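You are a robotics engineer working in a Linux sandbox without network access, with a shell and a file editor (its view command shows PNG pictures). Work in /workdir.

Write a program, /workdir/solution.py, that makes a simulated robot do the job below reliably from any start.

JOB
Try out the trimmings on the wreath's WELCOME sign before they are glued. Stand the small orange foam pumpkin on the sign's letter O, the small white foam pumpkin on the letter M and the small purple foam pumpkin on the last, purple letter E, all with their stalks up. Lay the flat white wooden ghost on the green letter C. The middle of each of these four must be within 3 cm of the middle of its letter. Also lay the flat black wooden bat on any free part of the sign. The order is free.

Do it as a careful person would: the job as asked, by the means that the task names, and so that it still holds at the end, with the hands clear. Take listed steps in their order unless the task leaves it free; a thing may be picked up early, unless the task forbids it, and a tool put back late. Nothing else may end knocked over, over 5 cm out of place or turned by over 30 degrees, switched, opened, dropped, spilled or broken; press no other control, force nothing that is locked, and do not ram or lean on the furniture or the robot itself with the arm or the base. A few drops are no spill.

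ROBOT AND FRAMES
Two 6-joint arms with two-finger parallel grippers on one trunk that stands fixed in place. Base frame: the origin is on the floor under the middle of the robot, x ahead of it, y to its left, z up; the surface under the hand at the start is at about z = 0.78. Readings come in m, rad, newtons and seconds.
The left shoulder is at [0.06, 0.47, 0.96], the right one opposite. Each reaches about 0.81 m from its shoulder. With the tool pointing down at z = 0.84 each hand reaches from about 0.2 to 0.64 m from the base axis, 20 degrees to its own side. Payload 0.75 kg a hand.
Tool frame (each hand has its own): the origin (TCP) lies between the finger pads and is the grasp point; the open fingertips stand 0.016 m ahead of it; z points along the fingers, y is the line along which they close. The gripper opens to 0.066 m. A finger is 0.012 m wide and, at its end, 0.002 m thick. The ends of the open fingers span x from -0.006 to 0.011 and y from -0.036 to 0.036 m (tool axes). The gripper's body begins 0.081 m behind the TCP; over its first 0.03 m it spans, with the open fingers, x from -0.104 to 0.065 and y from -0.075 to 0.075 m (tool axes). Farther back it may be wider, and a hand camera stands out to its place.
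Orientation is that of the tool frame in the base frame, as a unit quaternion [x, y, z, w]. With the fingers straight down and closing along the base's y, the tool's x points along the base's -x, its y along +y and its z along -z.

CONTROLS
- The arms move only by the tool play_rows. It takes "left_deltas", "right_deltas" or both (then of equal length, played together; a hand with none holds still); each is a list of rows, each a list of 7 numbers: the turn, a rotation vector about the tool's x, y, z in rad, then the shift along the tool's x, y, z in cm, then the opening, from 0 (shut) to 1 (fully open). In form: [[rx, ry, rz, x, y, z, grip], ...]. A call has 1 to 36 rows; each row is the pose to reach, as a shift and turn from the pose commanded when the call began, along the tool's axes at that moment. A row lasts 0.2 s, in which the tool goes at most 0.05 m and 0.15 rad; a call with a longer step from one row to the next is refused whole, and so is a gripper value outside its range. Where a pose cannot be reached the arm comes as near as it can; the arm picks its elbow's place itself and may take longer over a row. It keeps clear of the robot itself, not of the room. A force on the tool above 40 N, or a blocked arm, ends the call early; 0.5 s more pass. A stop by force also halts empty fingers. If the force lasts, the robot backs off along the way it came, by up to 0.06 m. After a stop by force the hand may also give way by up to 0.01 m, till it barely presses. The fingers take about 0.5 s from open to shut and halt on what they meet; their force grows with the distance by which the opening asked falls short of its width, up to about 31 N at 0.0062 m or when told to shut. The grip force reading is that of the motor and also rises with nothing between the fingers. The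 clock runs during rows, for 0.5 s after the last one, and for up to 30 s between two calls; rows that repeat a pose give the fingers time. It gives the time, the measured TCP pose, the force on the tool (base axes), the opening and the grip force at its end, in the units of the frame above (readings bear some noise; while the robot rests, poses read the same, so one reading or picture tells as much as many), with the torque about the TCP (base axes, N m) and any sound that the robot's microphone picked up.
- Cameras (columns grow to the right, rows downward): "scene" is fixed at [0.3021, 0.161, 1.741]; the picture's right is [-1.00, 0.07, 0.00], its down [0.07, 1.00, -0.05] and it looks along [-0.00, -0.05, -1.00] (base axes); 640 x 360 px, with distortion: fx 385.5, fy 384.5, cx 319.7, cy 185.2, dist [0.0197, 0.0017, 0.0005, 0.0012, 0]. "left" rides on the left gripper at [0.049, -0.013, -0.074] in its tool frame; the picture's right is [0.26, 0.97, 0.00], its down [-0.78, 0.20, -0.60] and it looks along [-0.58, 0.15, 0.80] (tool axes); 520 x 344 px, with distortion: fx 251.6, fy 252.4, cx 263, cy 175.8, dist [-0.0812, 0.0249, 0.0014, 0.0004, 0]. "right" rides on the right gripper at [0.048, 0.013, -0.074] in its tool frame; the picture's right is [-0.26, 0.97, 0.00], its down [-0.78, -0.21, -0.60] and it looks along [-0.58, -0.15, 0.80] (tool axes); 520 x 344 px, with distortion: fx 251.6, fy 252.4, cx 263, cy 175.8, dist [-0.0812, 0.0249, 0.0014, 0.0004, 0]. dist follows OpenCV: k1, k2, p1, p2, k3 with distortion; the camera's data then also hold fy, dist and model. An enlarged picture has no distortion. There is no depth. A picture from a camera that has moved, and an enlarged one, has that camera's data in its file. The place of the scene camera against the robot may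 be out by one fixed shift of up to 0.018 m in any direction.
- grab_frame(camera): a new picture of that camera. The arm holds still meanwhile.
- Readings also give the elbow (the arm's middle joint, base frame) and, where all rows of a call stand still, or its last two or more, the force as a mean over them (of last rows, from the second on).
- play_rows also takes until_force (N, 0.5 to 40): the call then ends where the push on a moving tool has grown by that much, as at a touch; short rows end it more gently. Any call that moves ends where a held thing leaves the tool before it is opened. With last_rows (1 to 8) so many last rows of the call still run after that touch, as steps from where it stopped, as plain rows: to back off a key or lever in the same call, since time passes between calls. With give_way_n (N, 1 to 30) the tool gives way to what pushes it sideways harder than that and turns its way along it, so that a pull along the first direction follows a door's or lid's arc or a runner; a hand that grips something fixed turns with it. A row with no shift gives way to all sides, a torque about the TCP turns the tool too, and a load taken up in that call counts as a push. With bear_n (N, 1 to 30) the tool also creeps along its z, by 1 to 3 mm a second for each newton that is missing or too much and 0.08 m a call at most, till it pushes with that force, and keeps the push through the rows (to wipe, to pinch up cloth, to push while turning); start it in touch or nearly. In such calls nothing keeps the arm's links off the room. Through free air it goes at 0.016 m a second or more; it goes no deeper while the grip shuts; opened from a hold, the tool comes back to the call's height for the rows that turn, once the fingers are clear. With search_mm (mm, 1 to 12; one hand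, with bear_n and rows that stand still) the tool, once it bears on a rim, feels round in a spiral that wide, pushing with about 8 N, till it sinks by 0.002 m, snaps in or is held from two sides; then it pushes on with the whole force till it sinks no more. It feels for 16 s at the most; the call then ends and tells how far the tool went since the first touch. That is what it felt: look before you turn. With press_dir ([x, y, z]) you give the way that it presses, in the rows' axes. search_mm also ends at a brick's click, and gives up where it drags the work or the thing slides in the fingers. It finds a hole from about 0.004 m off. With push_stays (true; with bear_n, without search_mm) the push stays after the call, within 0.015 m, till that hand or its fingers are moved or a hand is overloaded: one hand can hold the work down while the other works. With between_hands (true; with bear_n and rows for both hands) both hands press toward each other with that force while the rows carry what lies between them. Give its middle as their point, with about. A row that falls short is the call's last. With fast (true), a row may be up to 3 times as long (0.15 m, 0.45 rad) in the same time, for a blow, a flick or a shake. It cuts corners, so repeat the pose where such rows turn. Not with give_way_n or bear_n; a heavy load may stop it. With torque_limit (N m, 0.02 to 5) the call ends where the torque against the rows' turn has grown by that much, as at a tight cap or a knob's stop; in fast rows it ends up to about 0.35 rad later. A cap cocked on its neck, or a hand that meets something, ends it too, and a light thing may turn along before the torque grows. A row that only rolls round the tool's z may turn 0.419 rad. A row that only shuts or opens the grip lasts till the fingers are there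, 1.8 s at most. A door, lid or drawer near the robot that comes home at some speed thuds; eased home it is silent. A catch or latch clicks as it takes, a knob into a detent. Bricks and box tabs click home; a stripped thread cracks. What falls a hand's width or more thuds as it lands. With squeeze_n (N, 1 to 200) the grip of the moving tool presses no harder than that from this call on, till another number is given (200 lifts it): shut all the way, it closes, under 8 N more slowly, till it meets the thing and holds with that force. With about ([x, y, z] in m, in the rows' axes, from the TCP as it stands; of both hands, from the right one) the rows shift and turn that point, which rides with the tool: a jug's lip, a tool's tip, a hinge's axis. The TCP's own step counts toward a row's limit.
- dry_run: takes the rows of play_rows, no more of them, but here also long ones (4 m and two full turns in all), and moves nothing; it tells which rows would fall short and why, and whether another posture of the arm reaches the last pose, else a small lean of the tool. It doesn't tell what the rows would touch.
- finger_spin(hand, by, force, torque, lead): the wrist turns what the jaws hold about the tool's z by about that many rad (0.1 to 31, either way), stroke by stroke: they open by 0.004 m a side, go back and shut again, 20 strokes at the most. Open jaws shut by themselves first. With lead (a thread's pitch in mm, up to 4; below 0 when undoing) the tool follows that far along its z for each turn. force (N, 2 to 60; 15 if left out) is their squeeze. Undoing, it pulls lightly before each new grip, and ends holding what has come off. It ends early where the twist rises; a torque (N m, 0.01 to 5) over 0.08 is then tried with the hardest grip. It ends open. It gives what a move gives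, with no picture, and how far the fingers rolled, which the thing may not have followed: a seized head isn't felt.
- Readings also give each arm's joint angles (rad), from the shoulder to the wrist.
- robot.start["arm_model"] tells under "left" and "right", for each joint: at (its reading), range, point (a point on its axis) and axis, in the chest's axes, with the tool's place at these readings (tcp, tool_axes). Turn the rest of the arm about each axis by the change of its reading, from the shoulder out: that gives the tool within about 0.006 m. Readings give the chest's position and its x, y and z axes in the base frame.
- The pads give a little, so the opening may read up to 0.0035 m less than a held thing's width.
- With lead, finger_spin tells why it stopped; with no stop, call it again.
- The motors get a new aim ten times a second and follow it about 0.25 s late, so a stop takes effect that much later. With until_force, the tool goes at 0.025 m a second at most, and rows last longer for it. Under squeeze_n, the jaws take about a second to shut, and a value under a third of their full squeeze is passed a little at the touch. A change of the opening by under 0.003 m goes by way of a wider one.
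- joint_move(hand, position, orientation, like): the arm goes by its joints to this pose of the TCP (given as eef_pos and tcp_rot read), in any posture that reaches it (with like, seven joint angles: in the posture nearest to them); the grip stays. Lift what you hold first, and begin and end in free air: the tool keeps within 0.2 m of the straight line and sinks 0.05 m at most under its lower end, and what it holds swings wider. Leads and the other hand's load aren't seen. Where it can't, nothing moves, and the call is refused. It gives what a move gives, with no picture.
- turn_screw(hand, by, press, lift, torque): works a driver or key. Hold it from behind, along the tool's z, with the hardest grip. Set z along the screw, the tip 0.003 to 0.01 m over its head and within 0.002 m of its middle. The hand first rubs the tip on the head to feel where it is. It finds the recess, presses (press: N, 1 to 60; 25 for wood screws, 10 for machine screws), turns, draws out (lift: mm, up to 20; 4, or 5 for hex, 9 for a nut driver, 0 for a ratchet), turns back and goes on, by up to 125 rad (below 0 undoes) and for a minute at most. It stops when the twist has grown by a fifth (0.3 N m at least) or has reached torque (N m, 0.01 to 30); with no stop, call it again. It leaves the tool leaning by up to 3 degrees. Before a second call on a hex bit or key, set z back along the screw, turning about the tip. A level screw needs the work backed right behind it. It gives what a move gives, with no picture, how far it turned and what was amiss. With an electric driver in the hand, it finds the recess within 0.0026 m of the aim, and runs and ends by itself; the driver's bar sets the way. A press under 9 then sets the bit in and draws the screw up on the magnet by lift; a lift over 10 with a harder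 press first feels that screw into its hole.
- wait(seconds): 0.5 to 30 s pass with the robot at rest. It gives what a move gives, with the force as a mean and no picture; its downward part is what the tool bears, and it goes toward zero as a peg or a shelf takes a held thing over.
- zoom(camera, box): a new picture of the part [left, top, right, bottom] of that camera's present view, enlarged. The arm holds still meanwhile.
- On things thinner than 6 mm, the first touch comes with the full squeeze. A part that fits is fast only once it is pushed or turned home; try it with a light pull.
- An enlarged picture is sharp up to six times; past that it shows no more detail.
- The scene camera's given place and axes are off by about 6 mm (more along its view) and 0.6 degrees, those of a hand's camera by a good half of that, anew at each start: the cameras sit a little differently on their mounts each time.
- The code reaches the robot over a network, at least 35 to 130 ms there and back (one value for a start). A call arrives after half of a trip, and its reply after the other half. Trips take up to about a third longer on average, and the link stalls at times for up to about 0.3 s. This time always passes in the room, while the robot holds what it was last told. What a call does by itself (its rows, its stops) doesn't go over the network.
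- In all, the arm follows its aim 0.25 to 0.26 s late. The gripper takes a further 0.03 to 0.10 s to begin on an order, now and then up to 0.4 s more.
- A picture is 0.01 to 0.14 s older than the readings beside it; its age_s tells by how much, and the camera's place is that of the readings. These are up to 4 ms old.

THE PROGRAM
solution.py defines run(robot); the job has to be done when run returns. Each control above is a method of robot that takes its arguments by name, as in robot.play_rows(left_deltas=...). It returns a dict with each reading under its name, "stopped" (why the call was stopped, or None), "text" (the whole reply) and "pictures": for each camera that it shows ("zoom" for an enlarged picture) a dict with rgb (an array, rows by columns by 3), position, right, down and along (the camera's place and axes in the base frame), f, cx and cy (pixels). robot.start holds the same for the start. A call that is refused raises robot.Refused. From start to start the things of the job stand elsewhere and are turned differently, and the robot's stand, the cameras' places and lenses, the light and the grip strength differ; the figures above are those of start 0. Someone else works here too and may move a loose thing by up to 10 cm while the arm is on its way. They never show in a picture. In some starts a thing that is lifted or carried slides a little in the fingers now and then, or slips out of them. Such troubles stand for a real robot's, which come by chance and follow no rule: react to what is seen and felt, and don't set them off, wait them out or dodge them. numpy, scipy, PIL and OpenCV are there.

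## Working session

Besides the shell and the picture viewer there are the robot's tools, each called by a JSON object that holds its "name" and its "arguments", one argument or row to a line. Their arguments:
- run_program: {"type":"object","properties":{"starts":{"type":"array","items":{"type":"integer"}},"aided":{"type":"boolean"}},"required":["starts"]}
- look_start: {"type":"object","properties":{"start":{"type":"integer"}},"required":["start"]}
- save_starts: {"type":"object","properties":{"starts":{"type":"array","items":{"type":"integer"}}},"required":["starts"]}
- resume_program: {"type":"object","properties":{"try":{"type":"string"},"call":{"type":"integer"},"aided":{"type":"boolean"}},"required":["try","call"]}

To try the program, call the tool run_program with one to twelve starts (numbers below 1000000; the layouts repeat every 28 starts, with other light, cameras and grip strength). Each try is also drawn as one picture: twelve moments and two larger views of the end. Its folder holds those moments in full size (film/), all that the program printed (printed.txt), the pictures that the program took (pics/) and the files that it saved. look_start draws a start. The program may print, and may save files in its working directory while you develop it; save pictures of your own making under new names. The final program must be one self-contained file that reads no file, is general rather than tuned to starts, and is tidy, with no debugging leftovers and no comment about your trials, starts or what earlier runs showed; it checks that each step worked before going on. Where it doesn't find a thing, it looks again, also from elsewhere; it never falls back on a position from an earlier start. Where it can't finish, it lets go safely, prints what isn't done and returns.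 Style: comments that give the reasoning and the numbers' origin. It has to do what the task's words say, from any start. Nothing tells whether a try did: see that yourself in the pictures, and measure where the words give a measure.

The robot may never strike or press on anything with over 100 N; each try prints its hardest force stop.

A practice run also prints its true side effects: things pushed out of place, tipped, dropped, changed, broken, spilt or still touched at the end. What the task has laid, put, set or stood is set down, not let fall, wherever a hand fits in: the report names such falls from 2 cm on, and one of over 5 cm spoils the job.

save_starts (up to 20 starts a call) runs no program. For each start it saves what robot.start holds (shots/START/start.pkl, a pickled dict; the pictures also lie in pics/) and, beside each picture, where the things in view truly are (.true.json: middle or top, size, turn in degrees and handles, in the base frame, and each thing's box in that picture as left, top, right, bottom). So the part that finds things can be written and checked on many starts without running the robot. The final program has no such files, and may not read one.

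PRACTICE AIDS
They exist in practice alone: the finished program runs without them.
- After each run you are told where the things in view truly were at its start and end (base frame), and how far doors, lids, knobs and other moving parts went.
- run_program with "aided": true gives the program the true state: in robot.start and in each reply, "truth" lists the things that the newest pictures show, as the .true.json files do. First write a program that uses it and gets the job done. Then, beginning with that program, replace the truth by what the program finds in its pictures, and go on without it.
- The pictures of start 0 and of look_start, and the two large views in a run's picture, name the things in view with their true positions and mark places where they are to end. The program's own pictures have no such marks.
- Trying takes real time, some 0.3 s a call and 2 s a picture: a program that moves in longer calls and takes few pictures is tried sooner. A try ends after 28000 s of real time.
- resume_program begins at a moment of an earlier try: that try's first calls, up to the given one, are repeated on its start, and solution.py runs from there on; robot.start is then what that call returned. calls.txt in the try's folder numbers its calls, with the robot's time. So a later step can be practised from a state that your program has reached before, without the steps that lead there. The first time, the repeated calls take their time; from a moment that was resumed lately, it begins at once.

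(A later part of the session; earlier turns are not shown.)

View /workdir/m.png

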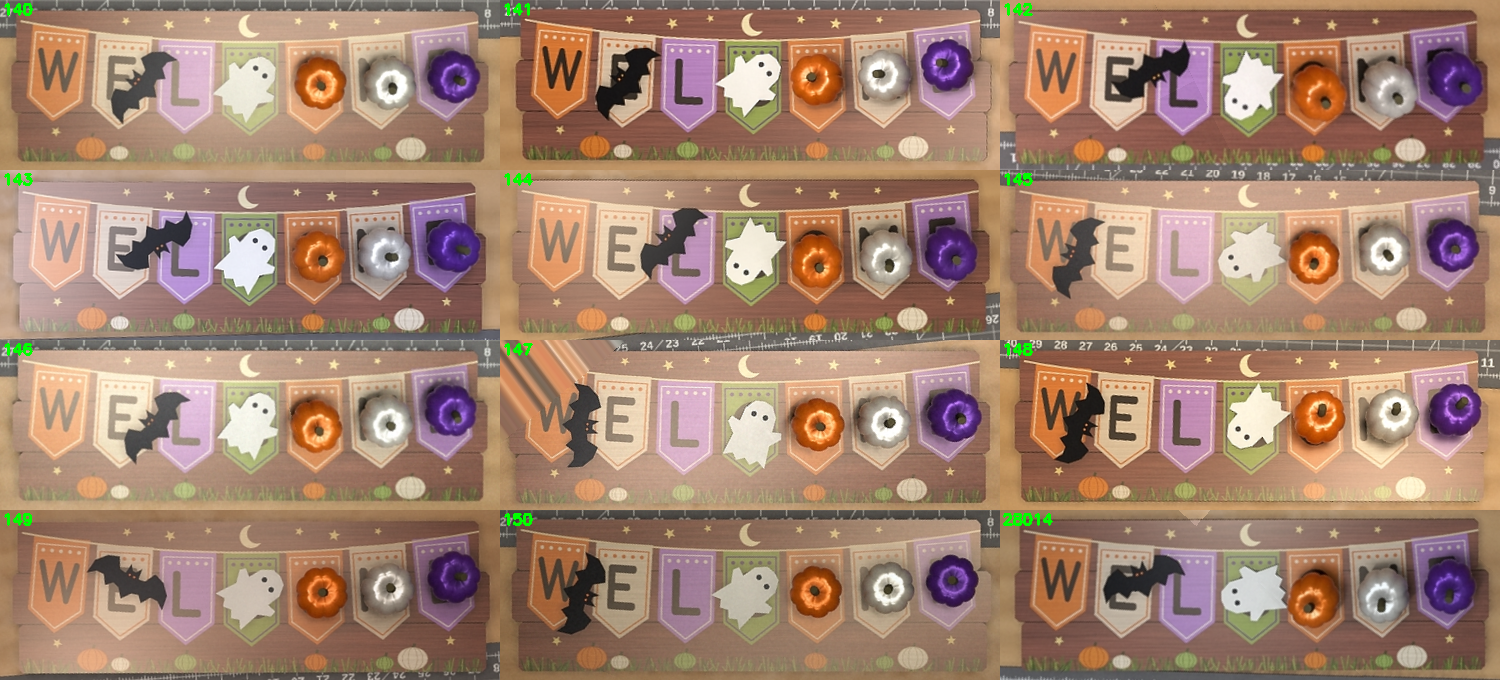

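{"name": "run_program", "arguments": {
  "starts": [151,152,153,154,155,156,157,158,159,160,161,162]
}}

```text
start 151: the program ran to its end; ended at 332 s after 155 calls; force stops 0; side effects: none; picture: runs/025_start151/film.png
truly, at the start (base frame, m): wooden ghost middle [0.312, 0.296, 0.781], turned 116.0 degrees; welcome sign middle [0.484, 0.11, 0.783], turned -90.0 degrees; wooden bat middle [0.378, 0.408, 0.781], turned -153.0 degrees; foam pumpkin middle [0.302, -0.149, 0.804], turned 10.0 degrees; sign face top [0.484, -0.012, 0.784], turned -91.0 degrees; foam pumpkin middle [0.302, 0.075, 0.804], turned -3.0 degrees; foam pumpkin middle [0.414, -0.313, 0.804], turned 7.0 degrees
truly, at the end (base frame, m): wooden ghost middle [0.482, 0.112, 0.786], turned 60.0 degrees; welcome sign middle [0.485, 0.11, 0.783], turned -90.0 degrees; wooden bat middle [0.487, 0.277, 0.786], turned 170.0 degrees; foam pumpkin middle [0.491, -0.027, 0.809], turned 8.0 degrees; sign face top [0.484, -0.012, 0.784], turned -91.0 degrees; foam pumpkin middle [0.484, 0.049, 0.808], turned -2.0 degrees; foam pumpkin middle [0.492, -0.09, 0.809], turned 17.0 degrees; flat striped mesh piece middle [0.612, 0.7, 0.782], its own corners [[0.517, 0.827, 0.787], [0.517, 0.573, 0.79], [0.707, 0.573, 0.79], [0.708, 0.827, 0.787]], 100% lying open
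All five trimmings are in place.

start 152: the program ran to its end; ended at 324 s after 140 calls; force stops 0; side effects: none; picture: runs/025_start152/film.png
truly, at the start (base frame, m): wooden ghost middle [0.34, 0.136, 0.781], turned 156.0 degrees; welcome sign middle [0.484, 0.01, 0.783], turned -90.0 degrees; wooden bat middle [0.285, 0.373, 0.781], turned -154.0 degrees; foam pumpkin middle [0.336, -0.209, 0.804], turned 11.0 degrees; sign face top [0.484, -0.112, 0.784], turned -91.0 degrees; foam pumpkin middle [0.308, -0.08, 0.804], turned 178.0 degrees; foam pumpkin middle [0.42, -0.323, 0.804], turned 75.0 degrees
truly, at the end (base frame, m): wooden ghost middle [0.485, 0.01, 0.786], turned -150.0 degrees; welcome sign middle [0.485, 0.01, 0.783], turned -90.0 degrees; wooden bat middle [0.484, 0.181, 0.786], turned 151.0 degrees; foam pumpkin middle [0.491, -0.125, 0.809], turned 40.0 degrees; sign face top [0.484, -0.112, 0.784], turned -91.0 degrees; foam pumpkin middle [0.486, -0.061, 0.809], turned -162.0 degrees; foam pumpkin middle [0.498, -0.189, 0.809], turned 75.0 degrees
All five trimmings are in place.

start 153: the program ran to its end; ended at 342 s after 146 calls; force stops 0; side effects: none; picture: runs/025_start153/film.png
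truly, at the start (base frame, m): wooden ghost middle [0.363, 0.191, 0.781], turned 97.0 degrees; welcome sign middle [0.476, 0.074, 0.783], turned -89.0 degrees; wooden bat middle [0.289, 0.43, 0.781], turned 117.0 degrees; foam pumpkin middle [0.287, -0.063, 0.804], turned 42.0 degrees; sign face top [0.479, -0.048, 0.784], turned -89.0 degrees; foam pumpkin middle [0.319, 0.038, 0.804], turned -164.0 degrees; foam pumpkin middle [0.432, -0.323, 0.804], turned 159.0 degrees; tied mesh curl middle [0.777, 0.258, 0.824], its own corners [[0.758, 0.318, 0.803], [0.824, 0.231, 0.826], [0.809, 0.215, 0.824], [0.72, 0.272, 0.812]], 82% lying open
truly, at the end (base frame, m): wooden ghost middle [0.478, 0.076, 0.786], turned 48.0 degrees; welcome sign middle [0.476, 0.074, 0.783], turned -89.0 degrees; wooden bat middle [0.474, 0.182, 0.786], turned 140.0 degrees; foam pumpkin middle [0.488, -0.066, 0.809], turned 62.0 degrees; sign face top [0.479, -0.048, 0.784], turned -89.0 degrees; foam pumpkin middle [0.481, 0.007, 0.809], turned -164.0 degrees; foam pumpkin middle [0.497, -0.126, 0.809], turned 170.0 degrees; flat striped mesh piece middle [0.612, 0.7, 0.782], its own corners [[0.517, 0.827, 0.787], [0.517, 0.573, 0.79], [0.707, 0.573, 0.79], [0.708, 0.827, 0.787]], 100% lying open
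All five trimmings are in place.

start 154: the program ran to its end; ended at 457 s after 192 calls; force stops 0; side effects: none; picture: runs/025_start154/film.png
truly, at the start (base frame, m): wooden ghost middle [0.231, 0.139, 0.781], turned -170.0 degrees; welcome sign middle [0.405, 0.072, 0.783], turned 92.0 degrees; wooden bat middle [0.261, 0.369, 0.781], turned 155.0 degrees; foam pumpkin middle [0.22, -0.096, 0.804], turned -80.0 degrees; sign face top [0.402, 0.193, 0.784], turned 91.0 degrees; foam pumpkin middle [0.242, 0.015, 0.804], turned -99.0 degrees; foam pumpkin middle [0.34, -0.327, 0.804], turned -82.0 degrees; tied mesh curl middle [0.758, 0.055, 0.814], its own corners [[0.771, 0.044, 0.81], [0.77, 0.086, 0.813], [0.754, 0.08, 0.812], [0.743, 0.027, 0.81]], 100% lying open
truly, at the end (base frame, m): wooden ghost middle [0.4, 0.075, 0.785], turned 138.0 degrees; welcome sign middle [0.407, 0.074, 0.783], turned 92.0 degrees; wooden bat middle [0.392, -0.022, 0.785], turned 131.0 degrees; foam pumpkin middle [0.396, 0.21, 0.808], turned 12.0 degrees; sign face top [0.404, 0.196, 0.784], turned 91.0 degrees; foam pumpkin middle [0.404, 0.141, 0.808], turned -136.0 degrees; foam pumpkin middle [0.384, 0.272, 0.808], turned -8.0 degrees; flat striped mesh piece middle [0.562, 0.65, 0.782], its own corners [[0.467, 0.777, 0.787], [0.467, 0.523, 0.79], [0.657, 0.523, 0.79], [0.657, 0.777, 0.787]], 100% lying open; small bowl middle [0.61, -0.68, 0.801], turned -90.0 degrees
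All five trimmings are in place.

start 155: the program ran to its end; ended at 626 s after 251 calls; force stops 0; side effects: none; picture: runs/025_start155/film.png
truly, at the start (base frame, m): wooden ghost middle [0.256, 0.078, 0.781], turned -5.0 degrees; welcome sign middle [0.428, 0.059, 0.783], turned 90.0 degrees; wooden bat middle [0.239, 0.156, 0.781], turned 150.0 degrees; foam pumpkin middle [0.266, -0.195, 0.804], turned 45.0 degrees; sign face top [0.428, 0.181, 0.784], turned 89.0 degrees; foam pumpkin middle [0.243, -0.024, 0.804], turned -86.0 degrees; foam pumpkin middle [0.422, -0.37, 0.804], turned 100.0 degrees; tied mesh curl middle [0.727, 0.158, 0.824], its own corners [[0.708, 0.218, 0.803], [0.774, 0.131, 0.826], [0.759, 0.115, 0.824], [0.67, 0.172, 0.812]], 82% lying open; tied mesh curl middle [0.763, 0.167, 0.834], its own corners [[0.766, 0.212, 0.806], [0.779, 0.121, 0.842], [0.775, 0.121, 0.844], [0.754, 0.21, 0.807]], 57% lying open; tied mesh curl middle [0.75, 0.094, 0.832], its own corners [[0.747, 0.121, 0.834], [0.78, 0.111, 0.832], [0.772, 0.085, 0.828], [0.721, 0.065, 0.819]], 100% lying open; tied mesh curl middle [0.765, 0.07, 0.871], its own corners [[0.731, 0.058, 0.878], [0.771, 0.109, 0.853], [0.788, 0.096, 0.862], [0.753, 0.045, 0.887]], 32% lying open
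truly, at the end (base frame, m): wooden ghost middle [0.43, 0.056, 0.786], turned 3.0 degrees; welcome sign middle [0.427, 0.059, 0.783], turned 90.0 degrees; wooden bat middle [0.416, -0.047, 0.785], turned 59.0 degrees; foam pumpkin middle [0.42, 0.191, 0.808], turned 81.0 degrees; sign face top [0.428, 0.18, 0.784], turned 89.0 degrees; foam pumpkin middle [0.426, 0.12, 0.808], turned -126.0 degrees; foam pumpkin middle [0.415, 0.256, 0.808], turned -159.0 degrees; flat striped mesh piece middle [0.562, 0.6, 0.782], its own corners [[0.467, 0.727, 0.787], [0.467, 0.473, 0.79], [0.657, 0.473, 0.79], [0.658, 0.727, 0.787]], 100% lying open; small bowl middle [0.61, -0.73, 0.801], turned -90.0 degrees
Fetching the ghost: stopped in row 9 (left hand): the held thing left the tool; the commanded pose is now the measured one
Fetching the bat: stopped in row 11 (right hand): the held thing left the tool; the commanded pose is now the measured one
All five trimmings are in place.

start 156: the program ran to its end; ended at 337 s after 142 calls; force stops 0; side effects: none; picture: runs/025_start156/film.png
truly, at the start (base frame, m): wooden ghost middle [0.422, 0.105, 0.781], turned 89.0 degrees; welcome sign middle [0.534, 0.06, 0.783], turned -90.0 degrees; wooden bat middle [0.435, 0.386, 0.781], turned -106.0 degrees; foam pumpkin middle [0.342, -0.114, 0.804], turned -90.0 degrees; sign face top [0.534, -0.062, 0.784], turned -91.0 degrees; foam pumpkin middle [0.335, 0.13, 0.804], turned 58.0 degrees; foam pumpkin middle [0.407, -0.4, 0.804], turned 166.0 degrees
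truly, at the end (base frame, m): wooden ghost middle [0.538, 0.062, 0.786], turned 48.0 degrees; welcome sign middle [0.534, 0.06, 0.783], turned -90.0 degrees; wooden bat middle [0.533, 0.229, 0.786], turned 161.0 degrees; foam pumpkin middle [0.542, -0.073, 0.809], turned -70.0 degrees; sign face top [0.534, -0.062, 0.784], turned -91.0 degrees; foam pumpkin middle [0.537, 0.001, 0.809], turned 90.0 degrees; foam pumpkin middle [0.545, -0.139, 0.809], turned 175.0 degrees
All five trimmings are in place.

start 157: the program ran to its end; ended at 663 s after 263 calls; force stops 0; side effects: none; picture: runs/025_start157/film.png
truly, at the start (base frame, m): wooden ghost middle [0.276, 0.152, 0.781], turned 5.0 degrees; welcome sign middle [0.463, 0.019, 0.783], turned 82.0 degrees; wooden bat middle [0.425, 0.357, 0.781], turned -140.0 degrees; foam pumpkin middle [0.276, -0.176, 0.804], turned 28.0 degrees; sign face top [0.48, 0.139, 0.784], turned 81.0 degrees; foam pumpkin middle [0.297, -0.006, 0.804], turned 16.0 degrees; foam pumpkin middle [0.416, -0.373, 0.804], turned 97.0 degrees
truly, at the end (base frame, m): wooden ghost middle [0.471, 0.027, 0.786], turned -58.0 degrees; welcome sign middle [0.474, 0.023, 0.783], turned 81.0 degrees; wooden bat middle [0.441, -0.1, 0.785], turned 49.0 degrees; foam pumpkin middle [0.484, 0.155, 0.809], turned 2.0 degrees; sign face top [0.493, 0.143, 0.785], turned 80.0 degrees; foam pumpkin middle [0.484, 0.088, 0.809], turned -5.0 degrees; foam pumpkin middle [0.488, 0.222, 0.809], turned -175.0 degrees
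Fetching the white pumpkin: it is no longer where it was
Fetching the white pumpkin: it is no longer where it was
All five trimmings are in place.

start 158: the program ran to its end; ended at 413 s after 175 calls; force stops 0; side effects: none; picture: runs/025_start158/film.png
truly, at the start (base frame, m): wooden ghost middle [0.319, 0.195, 0.781], turned 92.0 degrees; welcome sign middle [0.48, 0.064, 0.783], turned -87.0 degrees; wooden bat middle [0.397, 0.476, 0.781], turned -12.0 degrees; foam pumpkin middle [0.295, -0.148, 0.804], turned 18.0 degrees; sign face top [0.486, -0.057, 0.784], turned -88.0 degrees; foam pumpkin middle [0.277, 0.115, 0.804], turned -3.0 degrees; foam pumpkin middle [0.401, -0.278, 0.804], turned -160.0 degrees
truly, at the end (base frame, m): wooden ghost middle [0.503, 0.064, 0.786], turned 52.0 degrees; welcome sign middle [0.495, 0.063, 0.783], turned -85.0 degrees; wooden bat middle [0.472, 0.229, 0.786], turned -17.0 degrees; foam pumpkin middle [0.515, -0.065, 0.809], turned 27.0 degrees; sign face top [0.506, -0.058, 0.785], turned -86.0 degrees; foam pumpkin middle [0.505, 0.001, 0.809], turned 29.0 degrees; foam pumpkin middle [0.534, -0.134, 0.809], turned -157.0 degrees
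All five trimmings are in place.

start 159: the program ran to its end; ended at 337 s after 135 calls; force stops 0; side effects: none; picture: runs/025_start159/film.png
truly, at the start (base frame, m): wooden ghost middle [0.286, 0.165, 0.781], turned -172.0 degrees; welcome sign middle [0.467, 0.078, 0.783], turned -95.0 degrees; wooden bat middle [0.444, 0.375, 0.781], turned -109.0 degrees; foam pumpkin middle [0.401, -0.232, 0.804], turned 165.0 degrees; sign face top [0.455, -0.043, 0.784], turned -96.0 degrees; foam pumpkin middle [0.276, 0.065, 0.804], turned -162.0 degrees; foam pumpkin middle [0.48, -0.282, 0.804], turned 9.0 degrees
truly, at the end (base frame, m): wooden ghost middle [0.468, 0.081, 0.786], turned -179.0 degrees; welcome sign middle [0.467, 0.078, 0.783], turned -95.0 degrees; wooden bat middle [0.484, 0.245, 0.786], turned 161.0 degrees; foam pumpkin middle [0.46, -0.061, 0.808], turned -155.0 degrees; sign face top [0.455, -0.043, 0.784], turned -96.0 degrees; foam pumpkin middle [0.462, 0.017, 0.808], turned -164.0 degrees; foam pumpkin middle [0.465, -0.122, 0.808], turned 20.0 degrees; flat striped mesh piece middle [0.612, 0.65, 0.782], its own corners [[0.517, 0.777, 0.787], [0.517, 0.523, 0.79], [0.707, 0.523, 0.79], [0.707, 0.777, 0.787]], 100% lying open
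All five trimmings are in place.

start 160: the program ran to its end; ended at 403 s after 166 calls; force stops 0; side effects: none; picture: runs/025_start160/film.png
truly, at the start (base frame, m): wooden ghost middle [0.366, 0.155, 0.781], turned -112.0 degrees; welcome sign middle [0.484, 0.06, 0.783], turned -90.0 degrees; wooden bat middle [0.271, 0.424, 0.781], turned -92.0 degrees; foam pumpkin middle [0.336, -0.163, 0.804], turned -176.0 degrees; sign face top [0.484, -0.062, 0.784], turned -91.0 degrees; foam pumpkin middle [0.352, 0.063, 0.804], turned -87.0 degrees; foam pumpkin middle [0.43, -0.234, 0.804], turned -59.0 degrees
truly, at the end (base frame, m): wooden ghost middle [0.484, 0.06, 0.786], turned -130.0 degrees; welcome sign middle [0.485, 0.06, 0.783], turned -90.0 degrees; wooden bat middle [0.484, 0.168, 0.786], turned -41.0 degrees; foam pumpkin middle [0.489, -0.077, 0.809], turned -145.0 degrees; sign face top [0.484, -0.062, 0.784], turned -91.0 degrees; foam pumpkin middle [0.485, -0.003, 0.808], turned -96.0 degrees; foam pumpkin middle [0.498, -0.14, 0.809], turned -59.0 degrees; flat striped mesh piece middle [0.612, 0.65, 0.782], its own corners [[0.517, 0.777, 0.787], [0.517, 0.523, 0.79], [0.707, 0.523, 0.79], [0.708, 0.777, 0.787]], 100% lying open
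Fetching the bat: the fingers missed it
All five trimmings are in place.

start 161: the program ran to its end; ended at 358 s after 147 calls; force stops 0; side effects: none; picture: runs/025_start161/film.png
truly, at the start (base frame, m): wooden ghost middle [0.227, 0.213, 0.781], turned -84.0 degrees; welcome sign middle [0.447, 0.048, 0.783], turned -78.0 degrees; wooden bat middle [0.372, 0.396, 0.781], turned 16.0 degrees; foam pumpkin middle [0.252, -0.095, 0.804], turned 175.0 degrees; sign face top [0.472, -0.071, 0.785], turned -79.0 degrees; foam pumpkin middle [0.263, 0.085, 0.804], turned -73.0 degrees; foam pumpkin middle [0.414, -0.308, 0.804], turned -59.0 degrees; tied mesh curl middle [0.726, 0.208, 0.824], its own corners [[0.708, 0.268, 0.803], [0.774, 0.181, 0.826], [0.759, 0.166, 0.824], [0.67, 0.222, 0.812]], 82% lying open
truly, at the end (base frame, m): wooden ghost middle [0.452, 0.049, 0.786], turned -91.0 degrees; welcome sign middle [0.447, 0.048, 0.783], turned -78.0 degrees; wooden bat middle [0.417, 0.198, 0.786], turned -30.0 degrees; foam pumpkin middle [0.485, -0.089, 0.809], turned -174.0 degrees; sign face top [0.471, -0.071, 0.785], turned -79.0 degrees; foam pumpkin middle [0.463, -0.016, 0.809], turned -47.0 degrees; foam pumpkin middle [0.505, -0.143, 0.81], turned -44.0 degrees; flat striped mesh piece middle [0.562, 0.65, 0.782], its own corners [[0.467, 0.777, 0.787], [0.467, 0.523, 0.79], [0.657, 0.523, 0.79], [0.657, 0.777, 0.787]], 100% lying open; small bowl middle [0.61, -0.68, 0.801], turned -90.0 degrees
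All five trimmings are in place.

start 162: the program ran to its end; ended at 348 s after 146 calls; force stops 0; side effects: none; picture: runs/025_start162/film.png
truly, at the start (base frame, m): wooden ghost middle [0.231, 0.208, 0.781], turned -83.0 degrees; welcome sign middle [0.425, 0.221, 0.783], turned -93.0 degrees; wooden bat middle [0.253, 0.414, 0.781], turned -68.0 degrees; foam pumpkin middle [0.229, -0.051, 0.804], turned -127.0 degrees; sign face top [0.418, 0.1, 0.784], turned -94.0 degrees; foam pumpkin middle [0.258, 0.096, 0.804], turned 97.0 degrees; foam pumpkin middle [0.36, -0.196, 0.804], turned -9.0 degrees; tied mesh curl middle [0.727, 0.258, 0.824], its own corners [[0.708, 0.318, 0.803], [0.774, 0.231, 0.826], [0.759, 0.215, 0.824], [0.67, 0.272, 0.812]], 82% lying open; tied mesh curl middle [0.75, 0.194, 0.832], its own corners [[0.747, 0.221, 0.834], [0.781, 0.211, 0.832], [0.772, 0.185, 0.828], [0.721, 0.165, 0.819]], 100% lying open; tied mesh curl middle [0.763, 0.267, 0.834], its own corners [[0.766, 0.312, 0.806], [0.779, 0.221, 0.842], [0.775, 0.221, 0.844], [0.754, 0.31, 0.807]], 57% lying open; tied mesh curl middle [0.765, 0.17, 0.871], its own corners [[0.731, 0.158, 0.878], [0.771, 0.209, 0.853], [0.788, 0.196, 0.862], [0.753, 0.145, 0.887]], 32% lying open
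truly, at the end (base frame, m): wooden ghost middle [0.426, 0.222, 0.786], turned -80.0 degrees; welcome sign middle [0.425, 0.221, 0.783], turned -93.0 degrees; wooden bat middle [0.427, 0.318, 0.786], turned -31.0 degrees; foam pumpkin middle [0.424, 0.089, 0.808], turned 163.0 degrees; sign face top [0.418, 0.1, 0.784], turned -94.0 degrees; foam pumpkin middle [0.424, 0.156, 0.808], turned 66.0 degrees; foam pumpkin middle [0.426, 0.018, 0.808], turned 15.0 degrees; flat striped mesh piece middle [0.562, 0.7, 0.782], its own corners [[0.467, 0.827, 0.787], [0.467, 0.573, 0.79], [0.657, 0.573, 0.79], [0.658, 0.827, 0.787]], 100% lying open; small bowl middle [0.61, -0.63, 0.801], turned -90.0 degrees
All five trimmings are in place.
```

{"name": "run_program", "arguments": {
  "starts": [163,164,165,166,167,168,169,170,171,172,173,174]
}}

```text
start 163: the program ran to its end; ended at 481 s after 197 calls; force stops 0; side effects: none; picture: runs/026_start163/film.png
truly, at the start (base frame, m): wooden ghost middle [0.279, 0.173, 0.781], turned 92.0 degrees; welcome sign middle [0.475, 0.064, 0.783], turned 94.0 degrees; wooden bat middle [0.299, 0.374, 0.781], turned 168.0 degrees; foam pumpkin middle [0.346, -0.1, 0.804], turned 3.0 degrees; sign face top [0.466, 0.185, 0.784], turned 94.0 degrees; foam pumpkin middle [0.299, 0.055, 0.804], turned 121.0 degrees; foam pumpkin middle [0.493, -0.345, 0.804], turned -117.0 degrees; tied mesh curl middle [0.776, 0.208, 0.824], its own corners [[0.758, 0.268, 0.803], [0.824, 0.181, 0.826], [0.809, 0.166, 0.824], [0.72, 0.222, 0.812]], 82% lying open
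truly, at the end (base frame, m): wooden ghost middle [0.472, 0.068, 0.786], turned 60.0 degrees; welcome sign middle [0.475, 0.064, 0.783], turned 94.0 degrees; wooden bat middle [0.474, -0.089, 0.786], turned 60.0 degrees; foam pumpkin middle [0.459, 0.199, 0.808], turned -7.0 degrees; sign face top [0.466, 0.185, 0.784], turned 94.0 degrees; foam pumpkin middle [0.466, 0.132, 0.808], turned 110.0 degrees; foam pumpkin middle [0.446, 0.261, 0.808], turned -50.0 degrees
Fetching the bat: it is no longer where it was
All five trimmings are in place.

start 164: the program ran to its end; ended at 580 s after 254 calls; force stops 0; side effects: wooden ghost was let fall 3 cm into its place; picture: runs/026_start164/film.png
truly, at the start (base frame, m): wooden ghost middle [0.298, 0.265, 0.781], turned 85.0 degrees; welcome sign middle [0.479, 0.078, 0.783], turned 90.0 degrees; wooden bat middle [0.412, 0.472, 0.781], turned 9.0 degrees; foam pumpkin middle [0.293, -0.034, 0.804], turned 6.0 degrees; sign face top [0.479, 0.199, 0.784], turned 89.0 degrees; foam pumpkin middle [0.332, 0.034, 0.804], turned 81.0 degrees; foam pumpkin middle [0.356, -0.172, 0.804], turned -81.0 degrees
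truly, at the end (base frame, m): wooden ghost middle [0.537, 0.083, 0.787], turned -8.0 degrees; welcome sign middle [0.479, 0.077, 0.783], turned 90.0 degrees; wooden bat middle [0.45, 0.052, 0.785], turned -79.0 degrees; foam pumpkin middle [0.473, 0.207, 0.808], turned -7.0 degrees; sign face top [0.479, 0.199, 0.784], turned 89.0 degrees; foam pumpkin middle [0.474, 0.142, 0.808], turned 73.0 degrees; foam pumpkin middle [0.46, 0.277, 0.808], turned -40.0 degrees; flat striped mesh piece middle [0.612, 0.7, 0.782], its own corners [[0.517, 0.827, 0.787], [0.517, 0.573, 0.79], [0.707, 0.573, 0.79], [0.707, 0.827, 0.787]], 100% lying open
Fetching the ghost: stopped in row 10 (left hand): the held thing left the tool; the commanded pose is now the measured one
Fetching the ghost: stopped in row 15 (left hand): the held thing left the tool; the commanded pose is now the measured one
Fetching the white pumpkin: it has to be taken another way
Fetching the bat: stopped in row 20 (left hand): the held thing left the tool; the commanded pose is now the measured one
Fetching the ghost: the fingers missed it
Not in place: ghost

start 165: the program ran to its end; ended at 342 s after 156 calls; force stops 0; side effects: none; picture: runs/026_start165/film.png
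truly, at the start (base frame, m): wooden ghost middle [0.298, 0.199, 0.781], turned -84.0 degrees; welcome sign middle [0.501, 0.126, 0.783], turned -77.0 degrees; wooden bat middle [0.352, 0.449, 0.781], turned 9.0 degrees; foam pumpkin middle [0.296, -0.114, 0.804], turned -55.0 degrees; sign face top [0.529, 0.007, 0.785], turned -77.0 degrees; foam pumpkin middle [0.309, 0.004, 0.804], turned 78.0 degrees; foam pumpkin middle [0.381, -0.209, 0.804], turned 179.0 degrees
truly, at the end (base frame, m): wooden ghost middle [0.505, 0.128, 0.786], turned -121.0 degrees; welcome sign middle [0.501, 0.126, 0.783], turned -77.0 degrees; wooden bat middle [0.464, 0.292, 0.786], turned -10.0 degrees; foam pumpkin middle [0.54, -0.002, 0.809], turned -36.0 degrees; sign face top [0.529, 0.007, 0.785], turned -77.0 degrees; foam pumpkin middle [0.518, 0.065, 0.809], turned 88.0 degrees; foam pumpkin middle [0.561, -0.068, 0.81], turned -160.0 degrees; flat striped mesh piece middle [0.612, 0.7, 0.782], its own corners [[0.517, 0.827, 0.787], [0.517, 0.573, 0.79], [0.707, 0.573, 0.79], [0.707, 0.827, 0.787]], 100% lying open
All five trimmings are in place.

start 166: the program ran to its end; ended at 423 s after 167 calls; force stops 0; side effects: none; picture: runs/026_start166/film.png
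truly, at the start (base frame, m): wooden ghost middle [0.393, 0.275, 0.781], turned -79.0 degrees; welcome sign middle [0.515, 0.247, 0.783], turned -96.0 degrees; wooden bat middle [0.388, 0.467, 0.781], turned 19.0 degrees; foam pumpkin middle [0.401, -0.076, 0.804], turned -171.0 degrees; sign face top [0.503, 0.127, 0.784], turned -96.0 degrees; foam pumpkin middle [0.328, 0.155, 0.804], turned -6.0 degrees; foam pumpkin middle [0.501, -0.167, 0.804], turned -144.0 degrees
truly, at the end (base frame, m): wooden ghost middle [0.534, 0.254, 0.786], turned -107.0 degrees; welcome sign middle [0.531, 0.252, 0.783], turned -94.0 degrees; wooden bat middle [0.547, 0.419, 0.786], turned 0.0 degrees; foam pumpkin middle [0.527, 0.129, 0.808], turned 169.0 degrees; sign face top [0.522, 0.131, 0.784], turned -95.0 degrees; foam pumpkin middle [0.532, 0.185, 0.809], turned -46.0 degrees; foam pumpkin middle [0.525, 0.061, 0.808], turned -112.0 degrees
Fetching the orange pumpkin: it is no longer where it was
All five trimmings are in place.

start 167: the program ran to its end; ended at 528 s after 217 calls; force stops 0; side effects: none; picture: runs/026_start167/film.png
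truly, at the start (base frame, m): wooden ghost middle [0.327, 0.196, 0.781], turned 108.0 degrees; welcome sign middle [0.453, 0.075, 0.783], turned 78.0 degrees; wooden bat middle [0.389, 0.486, 0.781], turned 100.0 degrees; foam pumpkin middle [0.275, -0.152, 0.804], turned 104.0 degrees; sign face top [0.478, 0.194, 0.784], turned 77.0 degrees; foam pumpkin middle [0.321, 0.054, 0.804], turned 88.0 degrees; foam pumpkin middle [0.483, -0.317, 0.804], turned 131.0 degrees; tied mesh curl middle [0.776, 0.258, 0.824], its own corners [[0.758, 0.318, 0.803], [0.824, 0.231, 0.826], [0.809, 0.216, 0.824], [0.72, 0.272, 0.812]], 82% lying open; tied mesh curl middle [0.8, 0.194, 0.832], its own corners [[0.797, 0.221, 0.834], [0.83, 0.211, 0.832], [0.822, 0.185, 0.828], [0.771, 0.165, 0.819]], 100% lying open; tied mesh curl middle [0.813, 0.267, 0.834], its own corners [[0.816, 0.313, 0.806], [0.829, 0.222, 0.842], [0.825, 0.221, 0.844], [0.804, 0.31, 0.807]], 57% lying open; tied mesh curl middle [0.815, 0.17, 0.871], its own corners [[0.781, 0.158, 0.878], [0.821, 0.209, 0.853], [0.838, 0.196, 0.862], [0.803, 0.145, 0.887]], 32% lying open; tied mesh curl middle [0.818, 0.14, 0.84], its own corners [[0.812, 0.098, 0.825], [0.837, 0.179, 0.834], [0.831, 0.178, 0.832], [0.795, 0.104, 0.826]], 56% lying open
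truly, at the end (base frame, m): wooden ghost middle [0.447, 0.078, 0.786], turned 50.0 degrees; welcome sign middle [0.453, 0.075, 0.783], turned 78.0 degrees; wooden bat middle [0.419, -0.001, 0.785], turned 129.0 degrees; foam pumpkin middle [0.47, 0.202, 0.809], turned 81.0 degrees; sign face top [0.479, 0.194, 0.784], turned 77.0 degrees; foam pumpkin middle [0.461, 0.138, 0.809], turned 66.0 degrees; foam pumpkin middle [0.477, 0.271, 0.809], turned -163.0 degrees; flat striped mesh piece middle [0.612, 0.7, 0.782], its own corners [[0.517, 0.827, 0.787], [0.517, 0.573, 0.79], [0.707, 0.573, 0.79], [0.707, 0.827, 0.787]], 100% lying open
Fetching the purple pumpkin: it has to be taken another way
Fetching the bat: stopped in row 13 (left hand): the held thing left the tool; the commanded pose is now the measured one
All five trimmings are in place.

start 168: the program ran to its end; ended at 335 s after 156 calls; force stops 0; side effects: none; picture: runs/026_start168/film.png
truly, at the start (base frame, m): wooden ghost middle [0.328, 0.108, 0.781], turned -90.0 degrees; welcome sign middle [0.484, 0.06, 0.783], turned -90.0 degrees; wooden bat middle [0.467, 0.363, 0.781], turned -63.0 degrees; foam pumpkin middle [0.345, -0.144, 0.804], turned 114.0 degrees; sign face top [0.484, -0.062, 0.784], turned -91.0 degrees; foam pumpkin middle [0.277, -0.008, 0.804], turned 23.0 degrees; foam pumpkin middle [0.468, -0.216, 0.804], turned -108.0 degrees; tied mesh curl middle [0.777, 0.208, 0.824], its own corners [[0.758, 0.268, 0.803], [0.824, 0.181, 0.826], [0.809, 0.165, 0.824], [0.72, 0.222, 0.812]], 82% lying open; tied mesh curl middle [0.8, 0.144, 0.832], its own corners [[0.797, 0.171, 0.834], [0.831, 0.161, 0.832], [0.822, 0.135, 0.828], [0.771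, 0.115, 0.819]], 100% lying open; tied mesh curl middle [0.815, 0.12, 0.871], its own corners [[0.781, 0.108, 0.878], [0.821, 0.159, 0.853], [0.838, 0.146, 0.862], [0.803, 0.095, 0.887]], 32% lying open
truly, at the end (base frame, m): wooden ghost middle [0.485, 0.062, 0.786], turned -129.0 degrees; welcome sign middle [0.484, 0.06, 0.783], turned -90.0 degrees; wooden bat middle [0.486, 0.169, 0.786], turned -40.0 degrees; foam pumpkin middle [0.493, -0.077, 0.809], turned 135.0 degrees; sign face top [0.484, -0.062, 0.784], turned -91.0 degrees; foam pumpkin middle [0.49, -0.008, 0.809], turned 22.0 degrees; foam pumpkin middle [0.496, -0.139, 0.809], turned -110.0 degrees; flat striped mesh piece middle [0.612, 0.65, 0.782], its own corners [[0.517, 0.777, 0.787], [0.517, 0.523, 0.79], [0.707, 0.523, 0.79], [0.708, 0.777, 0.787]], 100% lying open
All five trimmings are in place.

start 169: the program ran to its end; ended at 531 s after 238 calls; force stops 0; side effects: none; picture: runs/026_start169/film.png
truly, at the start (base frame, m): wooden ghost middle [0.324, 0.228, 0.781], turned 171.0 degrees; welcome sign middle [0.534, 0.06, 0.783], turned -90.0 degrees; wooden bat middle [0.503, 0.375, 0.781], turned -48.0 degrees; foam pumpkin middle [0.368, -0.21, 0.804], turned 66.0 degrees; sign face top [0.534, -0.062, 0.784], turned -91.0 degrees; foam pumpkin middle [0.401, 0.108, 0.804], turned -99.0 degrees; foam pumpkin middle [0.462, -0.395, 0.804], turned 94.0 degrees
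truly, at the end (base frame, m): wooden ghost middle [0.536, 0.058, 0.786], turned 152.0 degrees; welcome sign middle [0.539, 0.057, 0.783], turned -89.0 degrees; wooden bat middle [0.541, 0.193, 0.786], turned -30.0 degrees; foam pumpkin middle [0.547, -0.08, 0.809], turned 118.0 degrees; sign face top [0.54, -0.065, 0.784], turned -90.0 degrees; foam pumpkin middle [0.544, -0.009, 0.809], turned -82.0 degrees; foam pumpkin middle [0.557, -0.141, 0.809], turned 104.0 degrees
Fetching the bat: stopped in row 6 (left hand): the held thing left the tool; the commanded pose is now the measured one
Fetching the bat: stopped in row 7 (left hand): the held thing left the tool; the commanded pose is now the measured one
Fetching the bat: stopped in row 7 (left hand): the held thing left the tool; the commanded pose is now the measured one
All five trimmings are in place.

start 170: the program ran to its end; ended at 410 s after 183 calls; force stops 0; side effects: none; picture: runs/026_start170/film.png
truly, at the start (base frame, m): wooden ghost middle [0.318, 0.225, 0.781], turned -58.0 degrees; welcome sign middle [0.483, 0.127, 0.783], turned 91.0 degrees; wooden bat middle [0.387, 0.385, 0.781], turned -104.0 degrees; foam pumpkin middle [0.296, -0.103, 0.804], turned -110.0 degrees; sign face top [0.482, 0.248, 0.784], turned 90.0 degrees; foam pumpkin middle [0.33, 0.03, 0.804], turned -90.0 degrees; foam pumpkin middle [0.444, -0.359, 0.804], turned 150.0 degrees
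truly, at the end (base frame, m): wooden ghost middle [0.48, 0.13, 0.786], turned -121.0 degrees; welcome sign middle [0.483, 0.127, 0.783], turned 91.0 degrees; wooden bat middle [0.465, 0.046, 0.785], turned 140.0 degrees; foam pumpkin middle [0.475, 0.26, 0.808], turned -109.0 degrees; sign face top [0.482, 0.249, 0.784], turned 90.0 degrees; foam pumpkin middle [0.481, 0.191, 0.808], turned -92.0 degrees; foam pumpkin middle [0.465, 0.327, 0.808], turned -109.0 degrees; flat striped mesh piece middle [0.612, 0.65, 0.782], its own corners [[0.517, 0.777, 0.787], [0.517, 0.523, 0.79], [0.707, 0.523, 0.79], [0.708, 0.777, 0.787]], 100% lying open
All five trimmings are in place.

start 171: the program ran to its end; ended at 493 s after 201 calls; force stops 0; side effects: none; picture: runs/026_start171/film.png
truly, at the start (base frame, m): wooden ghost middle [0.273, 0.273, 0.781], turned 99.0 degrees; welcome sign middle [0.403, 0.092, 0.783], turned 89.0 degrees; wooden bat middle [0.322, 0.4, 0.781], turned 15.0 degrees; foam pumpkin middle [0.235, -0.113, 0.804], turned 121.0 degrees; sign face top [0.407, 0.213, 0.784], turned 88.0 degrees; foam pumpkin middle [0.231, 0.104, 0.804], turned 17.0 degrees; foam pumpkin middle [0.393, -0.342, 0.804], turned 3.0 degrees; tied mesh curl middle [0.758, 0.055, 0.814], its own corners [[0.771, 0.044, 0.81], [0.77, 0.086, 0.813], [0.754, 0.08, 0.812], [0.743, 0.027, 0.81]], 100% lying open
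truly, at the end (base frame, m): wooden ghost middle [0.396, 0.097, 0.785], turned 50.0 degrees; welcome sign middle [0.404, 0.092, 0.783], turned 89.0 degrees; wooden bat middle [0.376, 0.006, 0.785], turned -60.0 degrees; foam pumpkin middle [0.397, 0.222, 0.808], turned -159.0 degrees; sign face top [0.407, 0.213, 0.784], turned 88.0 degrees; foam pumpkin middle [0.4, 0.159, 0.808], turned -64.0 degrees; foam pumpkin middle [0.39, 0.291, 0.808], turned 88.0 degrees; flat striped mesh piece middle [0.562, 0.65, 0.782], its own corners [[0.467, 0.777, 0.787], [0.467, 0.523, 0.79], [0.657, 0.523, 0.79], [0.657, 0.777, 0.787]], 100% lying open; small bowl middle [0.61, -0.68, 0.801], turned -90.0 degrees
Fetching the purple pumpkin: it is no longer where it was
All five trimmings are in place.

start 172: the program ran to its end; ended at 416 s after 175 calls; force stops 0; side effects: none; picture: runs/026_start172/film.png
truly, at the start (base frame, m): wooden ghost middle [0.27, 0.292, 0.781], turned -111.0 degrees; welcome sign middle [0.417, 0.096, 0.783], turned 84.0 degrees; wooden bat middle [0.296, 0.42, 0.781], turned 154.0 degrees; foam pumpkin middle [0.24, 0.012, 0.804], turned -4.0 degrees; sign face top [0.431, 0.216, 0.784], turned 83.0 degrees; foam pumpkin middle [0.279, 0.103, 0.804], turned 179.0 degrees; foam pumpkin middle [0.428, -0.29, 0.804], turned 143.0 degrees; tied mesh curl middle [0.727, 0.258, 0.824], its own corners [[0.708, 0.318, 0.803], [0.774, 0.231, 0.826], [0.759, 0.215, 0.824], [0.67, 0.272, 0.812]], 82% lying open; tied mesh curl middle [0.763, 0.267, 0.834], its own corners [[0.766, 0.312, 0.806], [0.779, 0.221, 0.842], [0.775, 0.221, 0.844], [0.754, 0.31, 0.807]], 57% lying open; tied mesh curl middle [0.75, 0.194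, 0.832], its own corners [[0.747, 0.221, 0.834], [0.781, 0.211, 0.832], [0.772, 0.185, 0.828], [0.721, 0.165, 0.819]], 100% lying open; tied mesh curl middle [0.765, 0.17, 0.871], its own corners [[0.731, 0.158, 0.878], [0.771, 0.209, 0.853], [0.788, 0.196, 0.862], [0.753, 0.145, 0.887]], 32% lying open
truly, at the end (base frame, m): wooden ghost middle [0.416, 0.094, 0.786], turned -130.0 degrees; welcome sign middle [0.417, 0.095, 0.783], turned 84.0 degrees; wooden bat middle [0.391, 0.018, 0.785], turned 130.0 degrees; foam pumpkin middle [0.425, 0.226, 0.809], turned -55.0 degrees; sign face top [0.431, 0.216, 0.784], turned 83.0 degrees; foam pumpkin middle [0.422, 0.161, 0.809], turned 159.0 degrees; foam pumpkin middle [0.424, 0.293, 0.809], turned -152.0 degrees; flat striped mesh piece middle [0.562, 0.7, 0.782], its own corners [[0.467, 0.827, 0.787], [0.467, 0.573, 0.79], [0.657, 0.573, 0.79], [0.658, 0.827, 0.787]], 100% lying open; small bowl middle [0.61, -0.63, 0.801], turned -90.0 degrees
Fetching the ghost: it is no longer where it was
All five trimmings are in place.

start 173: the program ran to its end; ended at 330 s after 142 calls; force stops 0; side effects: none; picture: runs/026_start173/film.png
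truly, at the start (base frame, m): wooden ghost middle [0.307, 0.222, 0.781], turned -2.0 degrees; welcome sign middle [0.477, 0.034, 0.783], turned -87.0 degrees; wooden bat middle [0.312, 0.298, 0.781], turned 25.0 degrees; foam pumpkin middle [0.325, -0.117, 0.804], turned -162.0 degrees; sign face top [0.484, -0.087, 0.784], turned -87.0 degrees; foam pumpkin middle [0.326, 0.062, 0.804], turned 114.0 degrees; foam pumpkin middle [0.493, -0.368, 0.804], turned 55.0 degrees
truly, at the end (base frame, m): wooden ghost middle [0.477, 0.031, 0.786], turned 31.0 degrees; welcome sign middle [0.478, 0.029, 0.783], turned -87.0 degrees; wooden bat middle [0.469, 0.197, 0.786], turned -21.0 degrees; foam pumpkin middle [0.493, -0.105, 0.809], turned -133.0 degrees; sign face top [0.484, -0.092, 0.784], turned -87.0 degrees; foam pumpkin middle [0.486, -0.032, 0.809], turned 124.0 degrees; foam pumpkin middle [0.499, -0.166, 0.809], turned 60.0 degrees
All five trimmings are in place.

start 174: the program ran to its end; ended at 497 s after 191 calls; force stops 0; side effects: none; picture: runs/026_start174/film.png
truly, at the start (base frame, m): wooden ghost middle [0.366, 0.199, 0.781], turned -98.0 degrees; welcome sign middle [0.484, 0.11, 0.783], turned -90.0 degrees; wooden bat middle [0.392, 0.459, 0.781], turned -73.0 degrees; foam pumpkin middle [0.275, -0.126, 0.804], turned -4.0 degrees; sign face top [0.484, -0.012, 0.784], turned -91.0 degrees; foam pumpkin middle [0.276, 0.028, 0.804], turned 17.0 degrees; foam pumpkin middle [0.414, -0.264, 0.804], turned 164.0 degrees
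truly, at the end (base frame, m): wooden ghost middle [0.488, 0.111, 0.786], turned -120.0 degrees; welcome sign middle [0.486, 0.11, 0.783], turned -90.0 degrees; wooden bat middle [0.486, 0.206, 0.786], turned -39.0 degrees; foam pumpkin middle [0.494, -0.026, 0.809], turned 25.0 degrees; sign face top [0.485, -0.011, 0.784], turned -91.0 degrees; foam pumpkin middle [0.486, 0.046, 0.808], turned 25.0 degrees; foam pumpkin middle [0.494, -0.093, 0.809], turned 164.0 degrees; flat striped mesh piece middle [0.612, 0.7, 0.782], its own corners [[0.517, 0.827, 0.787], [0.517, 0.573, 0.79], [0.707, 0.573, 0.79], [0.708, 0.827, 0.787]], 100% lying open
Fetching the white pumpkin: it is no longer where it was
Fetching the white pumpkin: it is no longer where it was
Fetching the white pumpkin: it is no longer where it was
Fetching the white pumpkin: it is no longer where it was
Fetching the white pumpkin: it is no longer where it was
All five trimmings are in place.
```

```bash
cd /workdir; ls dev; cat dev/story.py; python3 dev/story.py runs/026_start164; ls runs/026_start164/pics | head -80 | tr '\n' ' '
```

```text
bias.py
brief.sh
build.sh
cols.py
cover.py
crops.py
cues.py
cues2.py
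ed.py
edge.py
ends.py
err.py
errs.pkl
evalshots.py
final.sh
final_v1.py
fit.py
gains.py
geo.py
judge.py
lag.py
leads.py
moves.py
overlay.py
p1_see.py
p2_arm.py
p3_job.py
p4_debug.py
pinchfind.py
plan28.py
profile_fit.py
raw.py
rounds.py
showplan.py
sol.py
story.py
stretch.py
tips.py
weak.py
x_blind.py
x_deck.py
x_lean.py
x_mess.py
x_pinch.py
"""Every survey of one run, seen from above."""
import sys,glob,json,numpy as np,cv2
sys.path.insert(0,'dev'); import final_v1 as S
def view(f):
    d=json.load(open(f[:-4]+'.json')); d['rgb']=cv2.imread(f)[...,::-1].copy(); return S.View.of(d)
fs=sorted(glob.glob(sys.argv[1]+'/pics/*.png')); ims=[]; xy=None
for k,f in enumerate(fs[:-1]):
    if 'scene' in f and 'zoom' in fs[k+1]:
        sc=view(f); s=S.find_sign(sc,S.WORK_AREA)
        if xy is None: xy=S.grid([(s.xy[0]-0.26,s.xy[1]-0.36),(s.xy[0]+0.1,s.xy[1]+0.29)],0.0013).transpose(1,0,2)
        im=np.ascontiguousarray(sc.from_above(xy,S.SIGN_FACE)[0][...,::-1].astype('uint8'))
        cv2.putText(im,'%s %s %.1f'%(f.split('/')[-1][:3],(1000*s.xy).round(),s.yaw/S.DEG),(2,14),0,0.5,(0,255,0),1); ims.append(im)
ims+=[0*ims[0]]*(-len(ims)%3)
cv2.imwrite('m.png',np.vstack([np.hstack(ims[k:k+3]) for k in range(0,len(ims),3)]))
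000_left.json 000_left.png 000_right.json 000_right.png 000_scene.json 000_scene.png 007_scene.json 007_scene.png 008_zoom.json 008_zoom.png 009_zoom.json 009_zoom.png 010_zoom.json 010_zoom.png 011_zoom.json 011_zoom.png 012_zoom.json 012_zoom.png 015_left.json 015_left.png 017_left.json 017_left.png 020_left.json 020_left.png 022_left.json 022_left.png 027_right.json 027_right.png 029_right.json 029_right.png 032_right.json 032_right.png 034_right.json 034_right.png 037_scene.json 037_scene.png 038_zoom.json 038_zoom.png 039_zoom.json 039_zoom.png 040_zoom.json 040_zoom.png 041_zoom.json 041_zoom.png 042_zoom.json 042_zoom.png 045_left.json 045_left.png 047_left.json 047_left.png 064_scene.json 064_scene.png 065_zoom.json 065_zoom.png 066_zoom.json 066_zoom.png 067_zoom.json 067_zoom.png 068_zoom.json 068_zoom.png 069_zoom.json 069_zoom.png 072_left.json 072_left.png 074_left.json 074_left.png 090_scene.json 090_scene.png 091_zoom.json 091_zoom.png 092_zoom.json 092_zoom.png 093_zoom.json 093_zoom.png 094_zoom.json 094_zoom.png 095_zoom.json 095_zoom.png 098_right.json 098_right.png 
```

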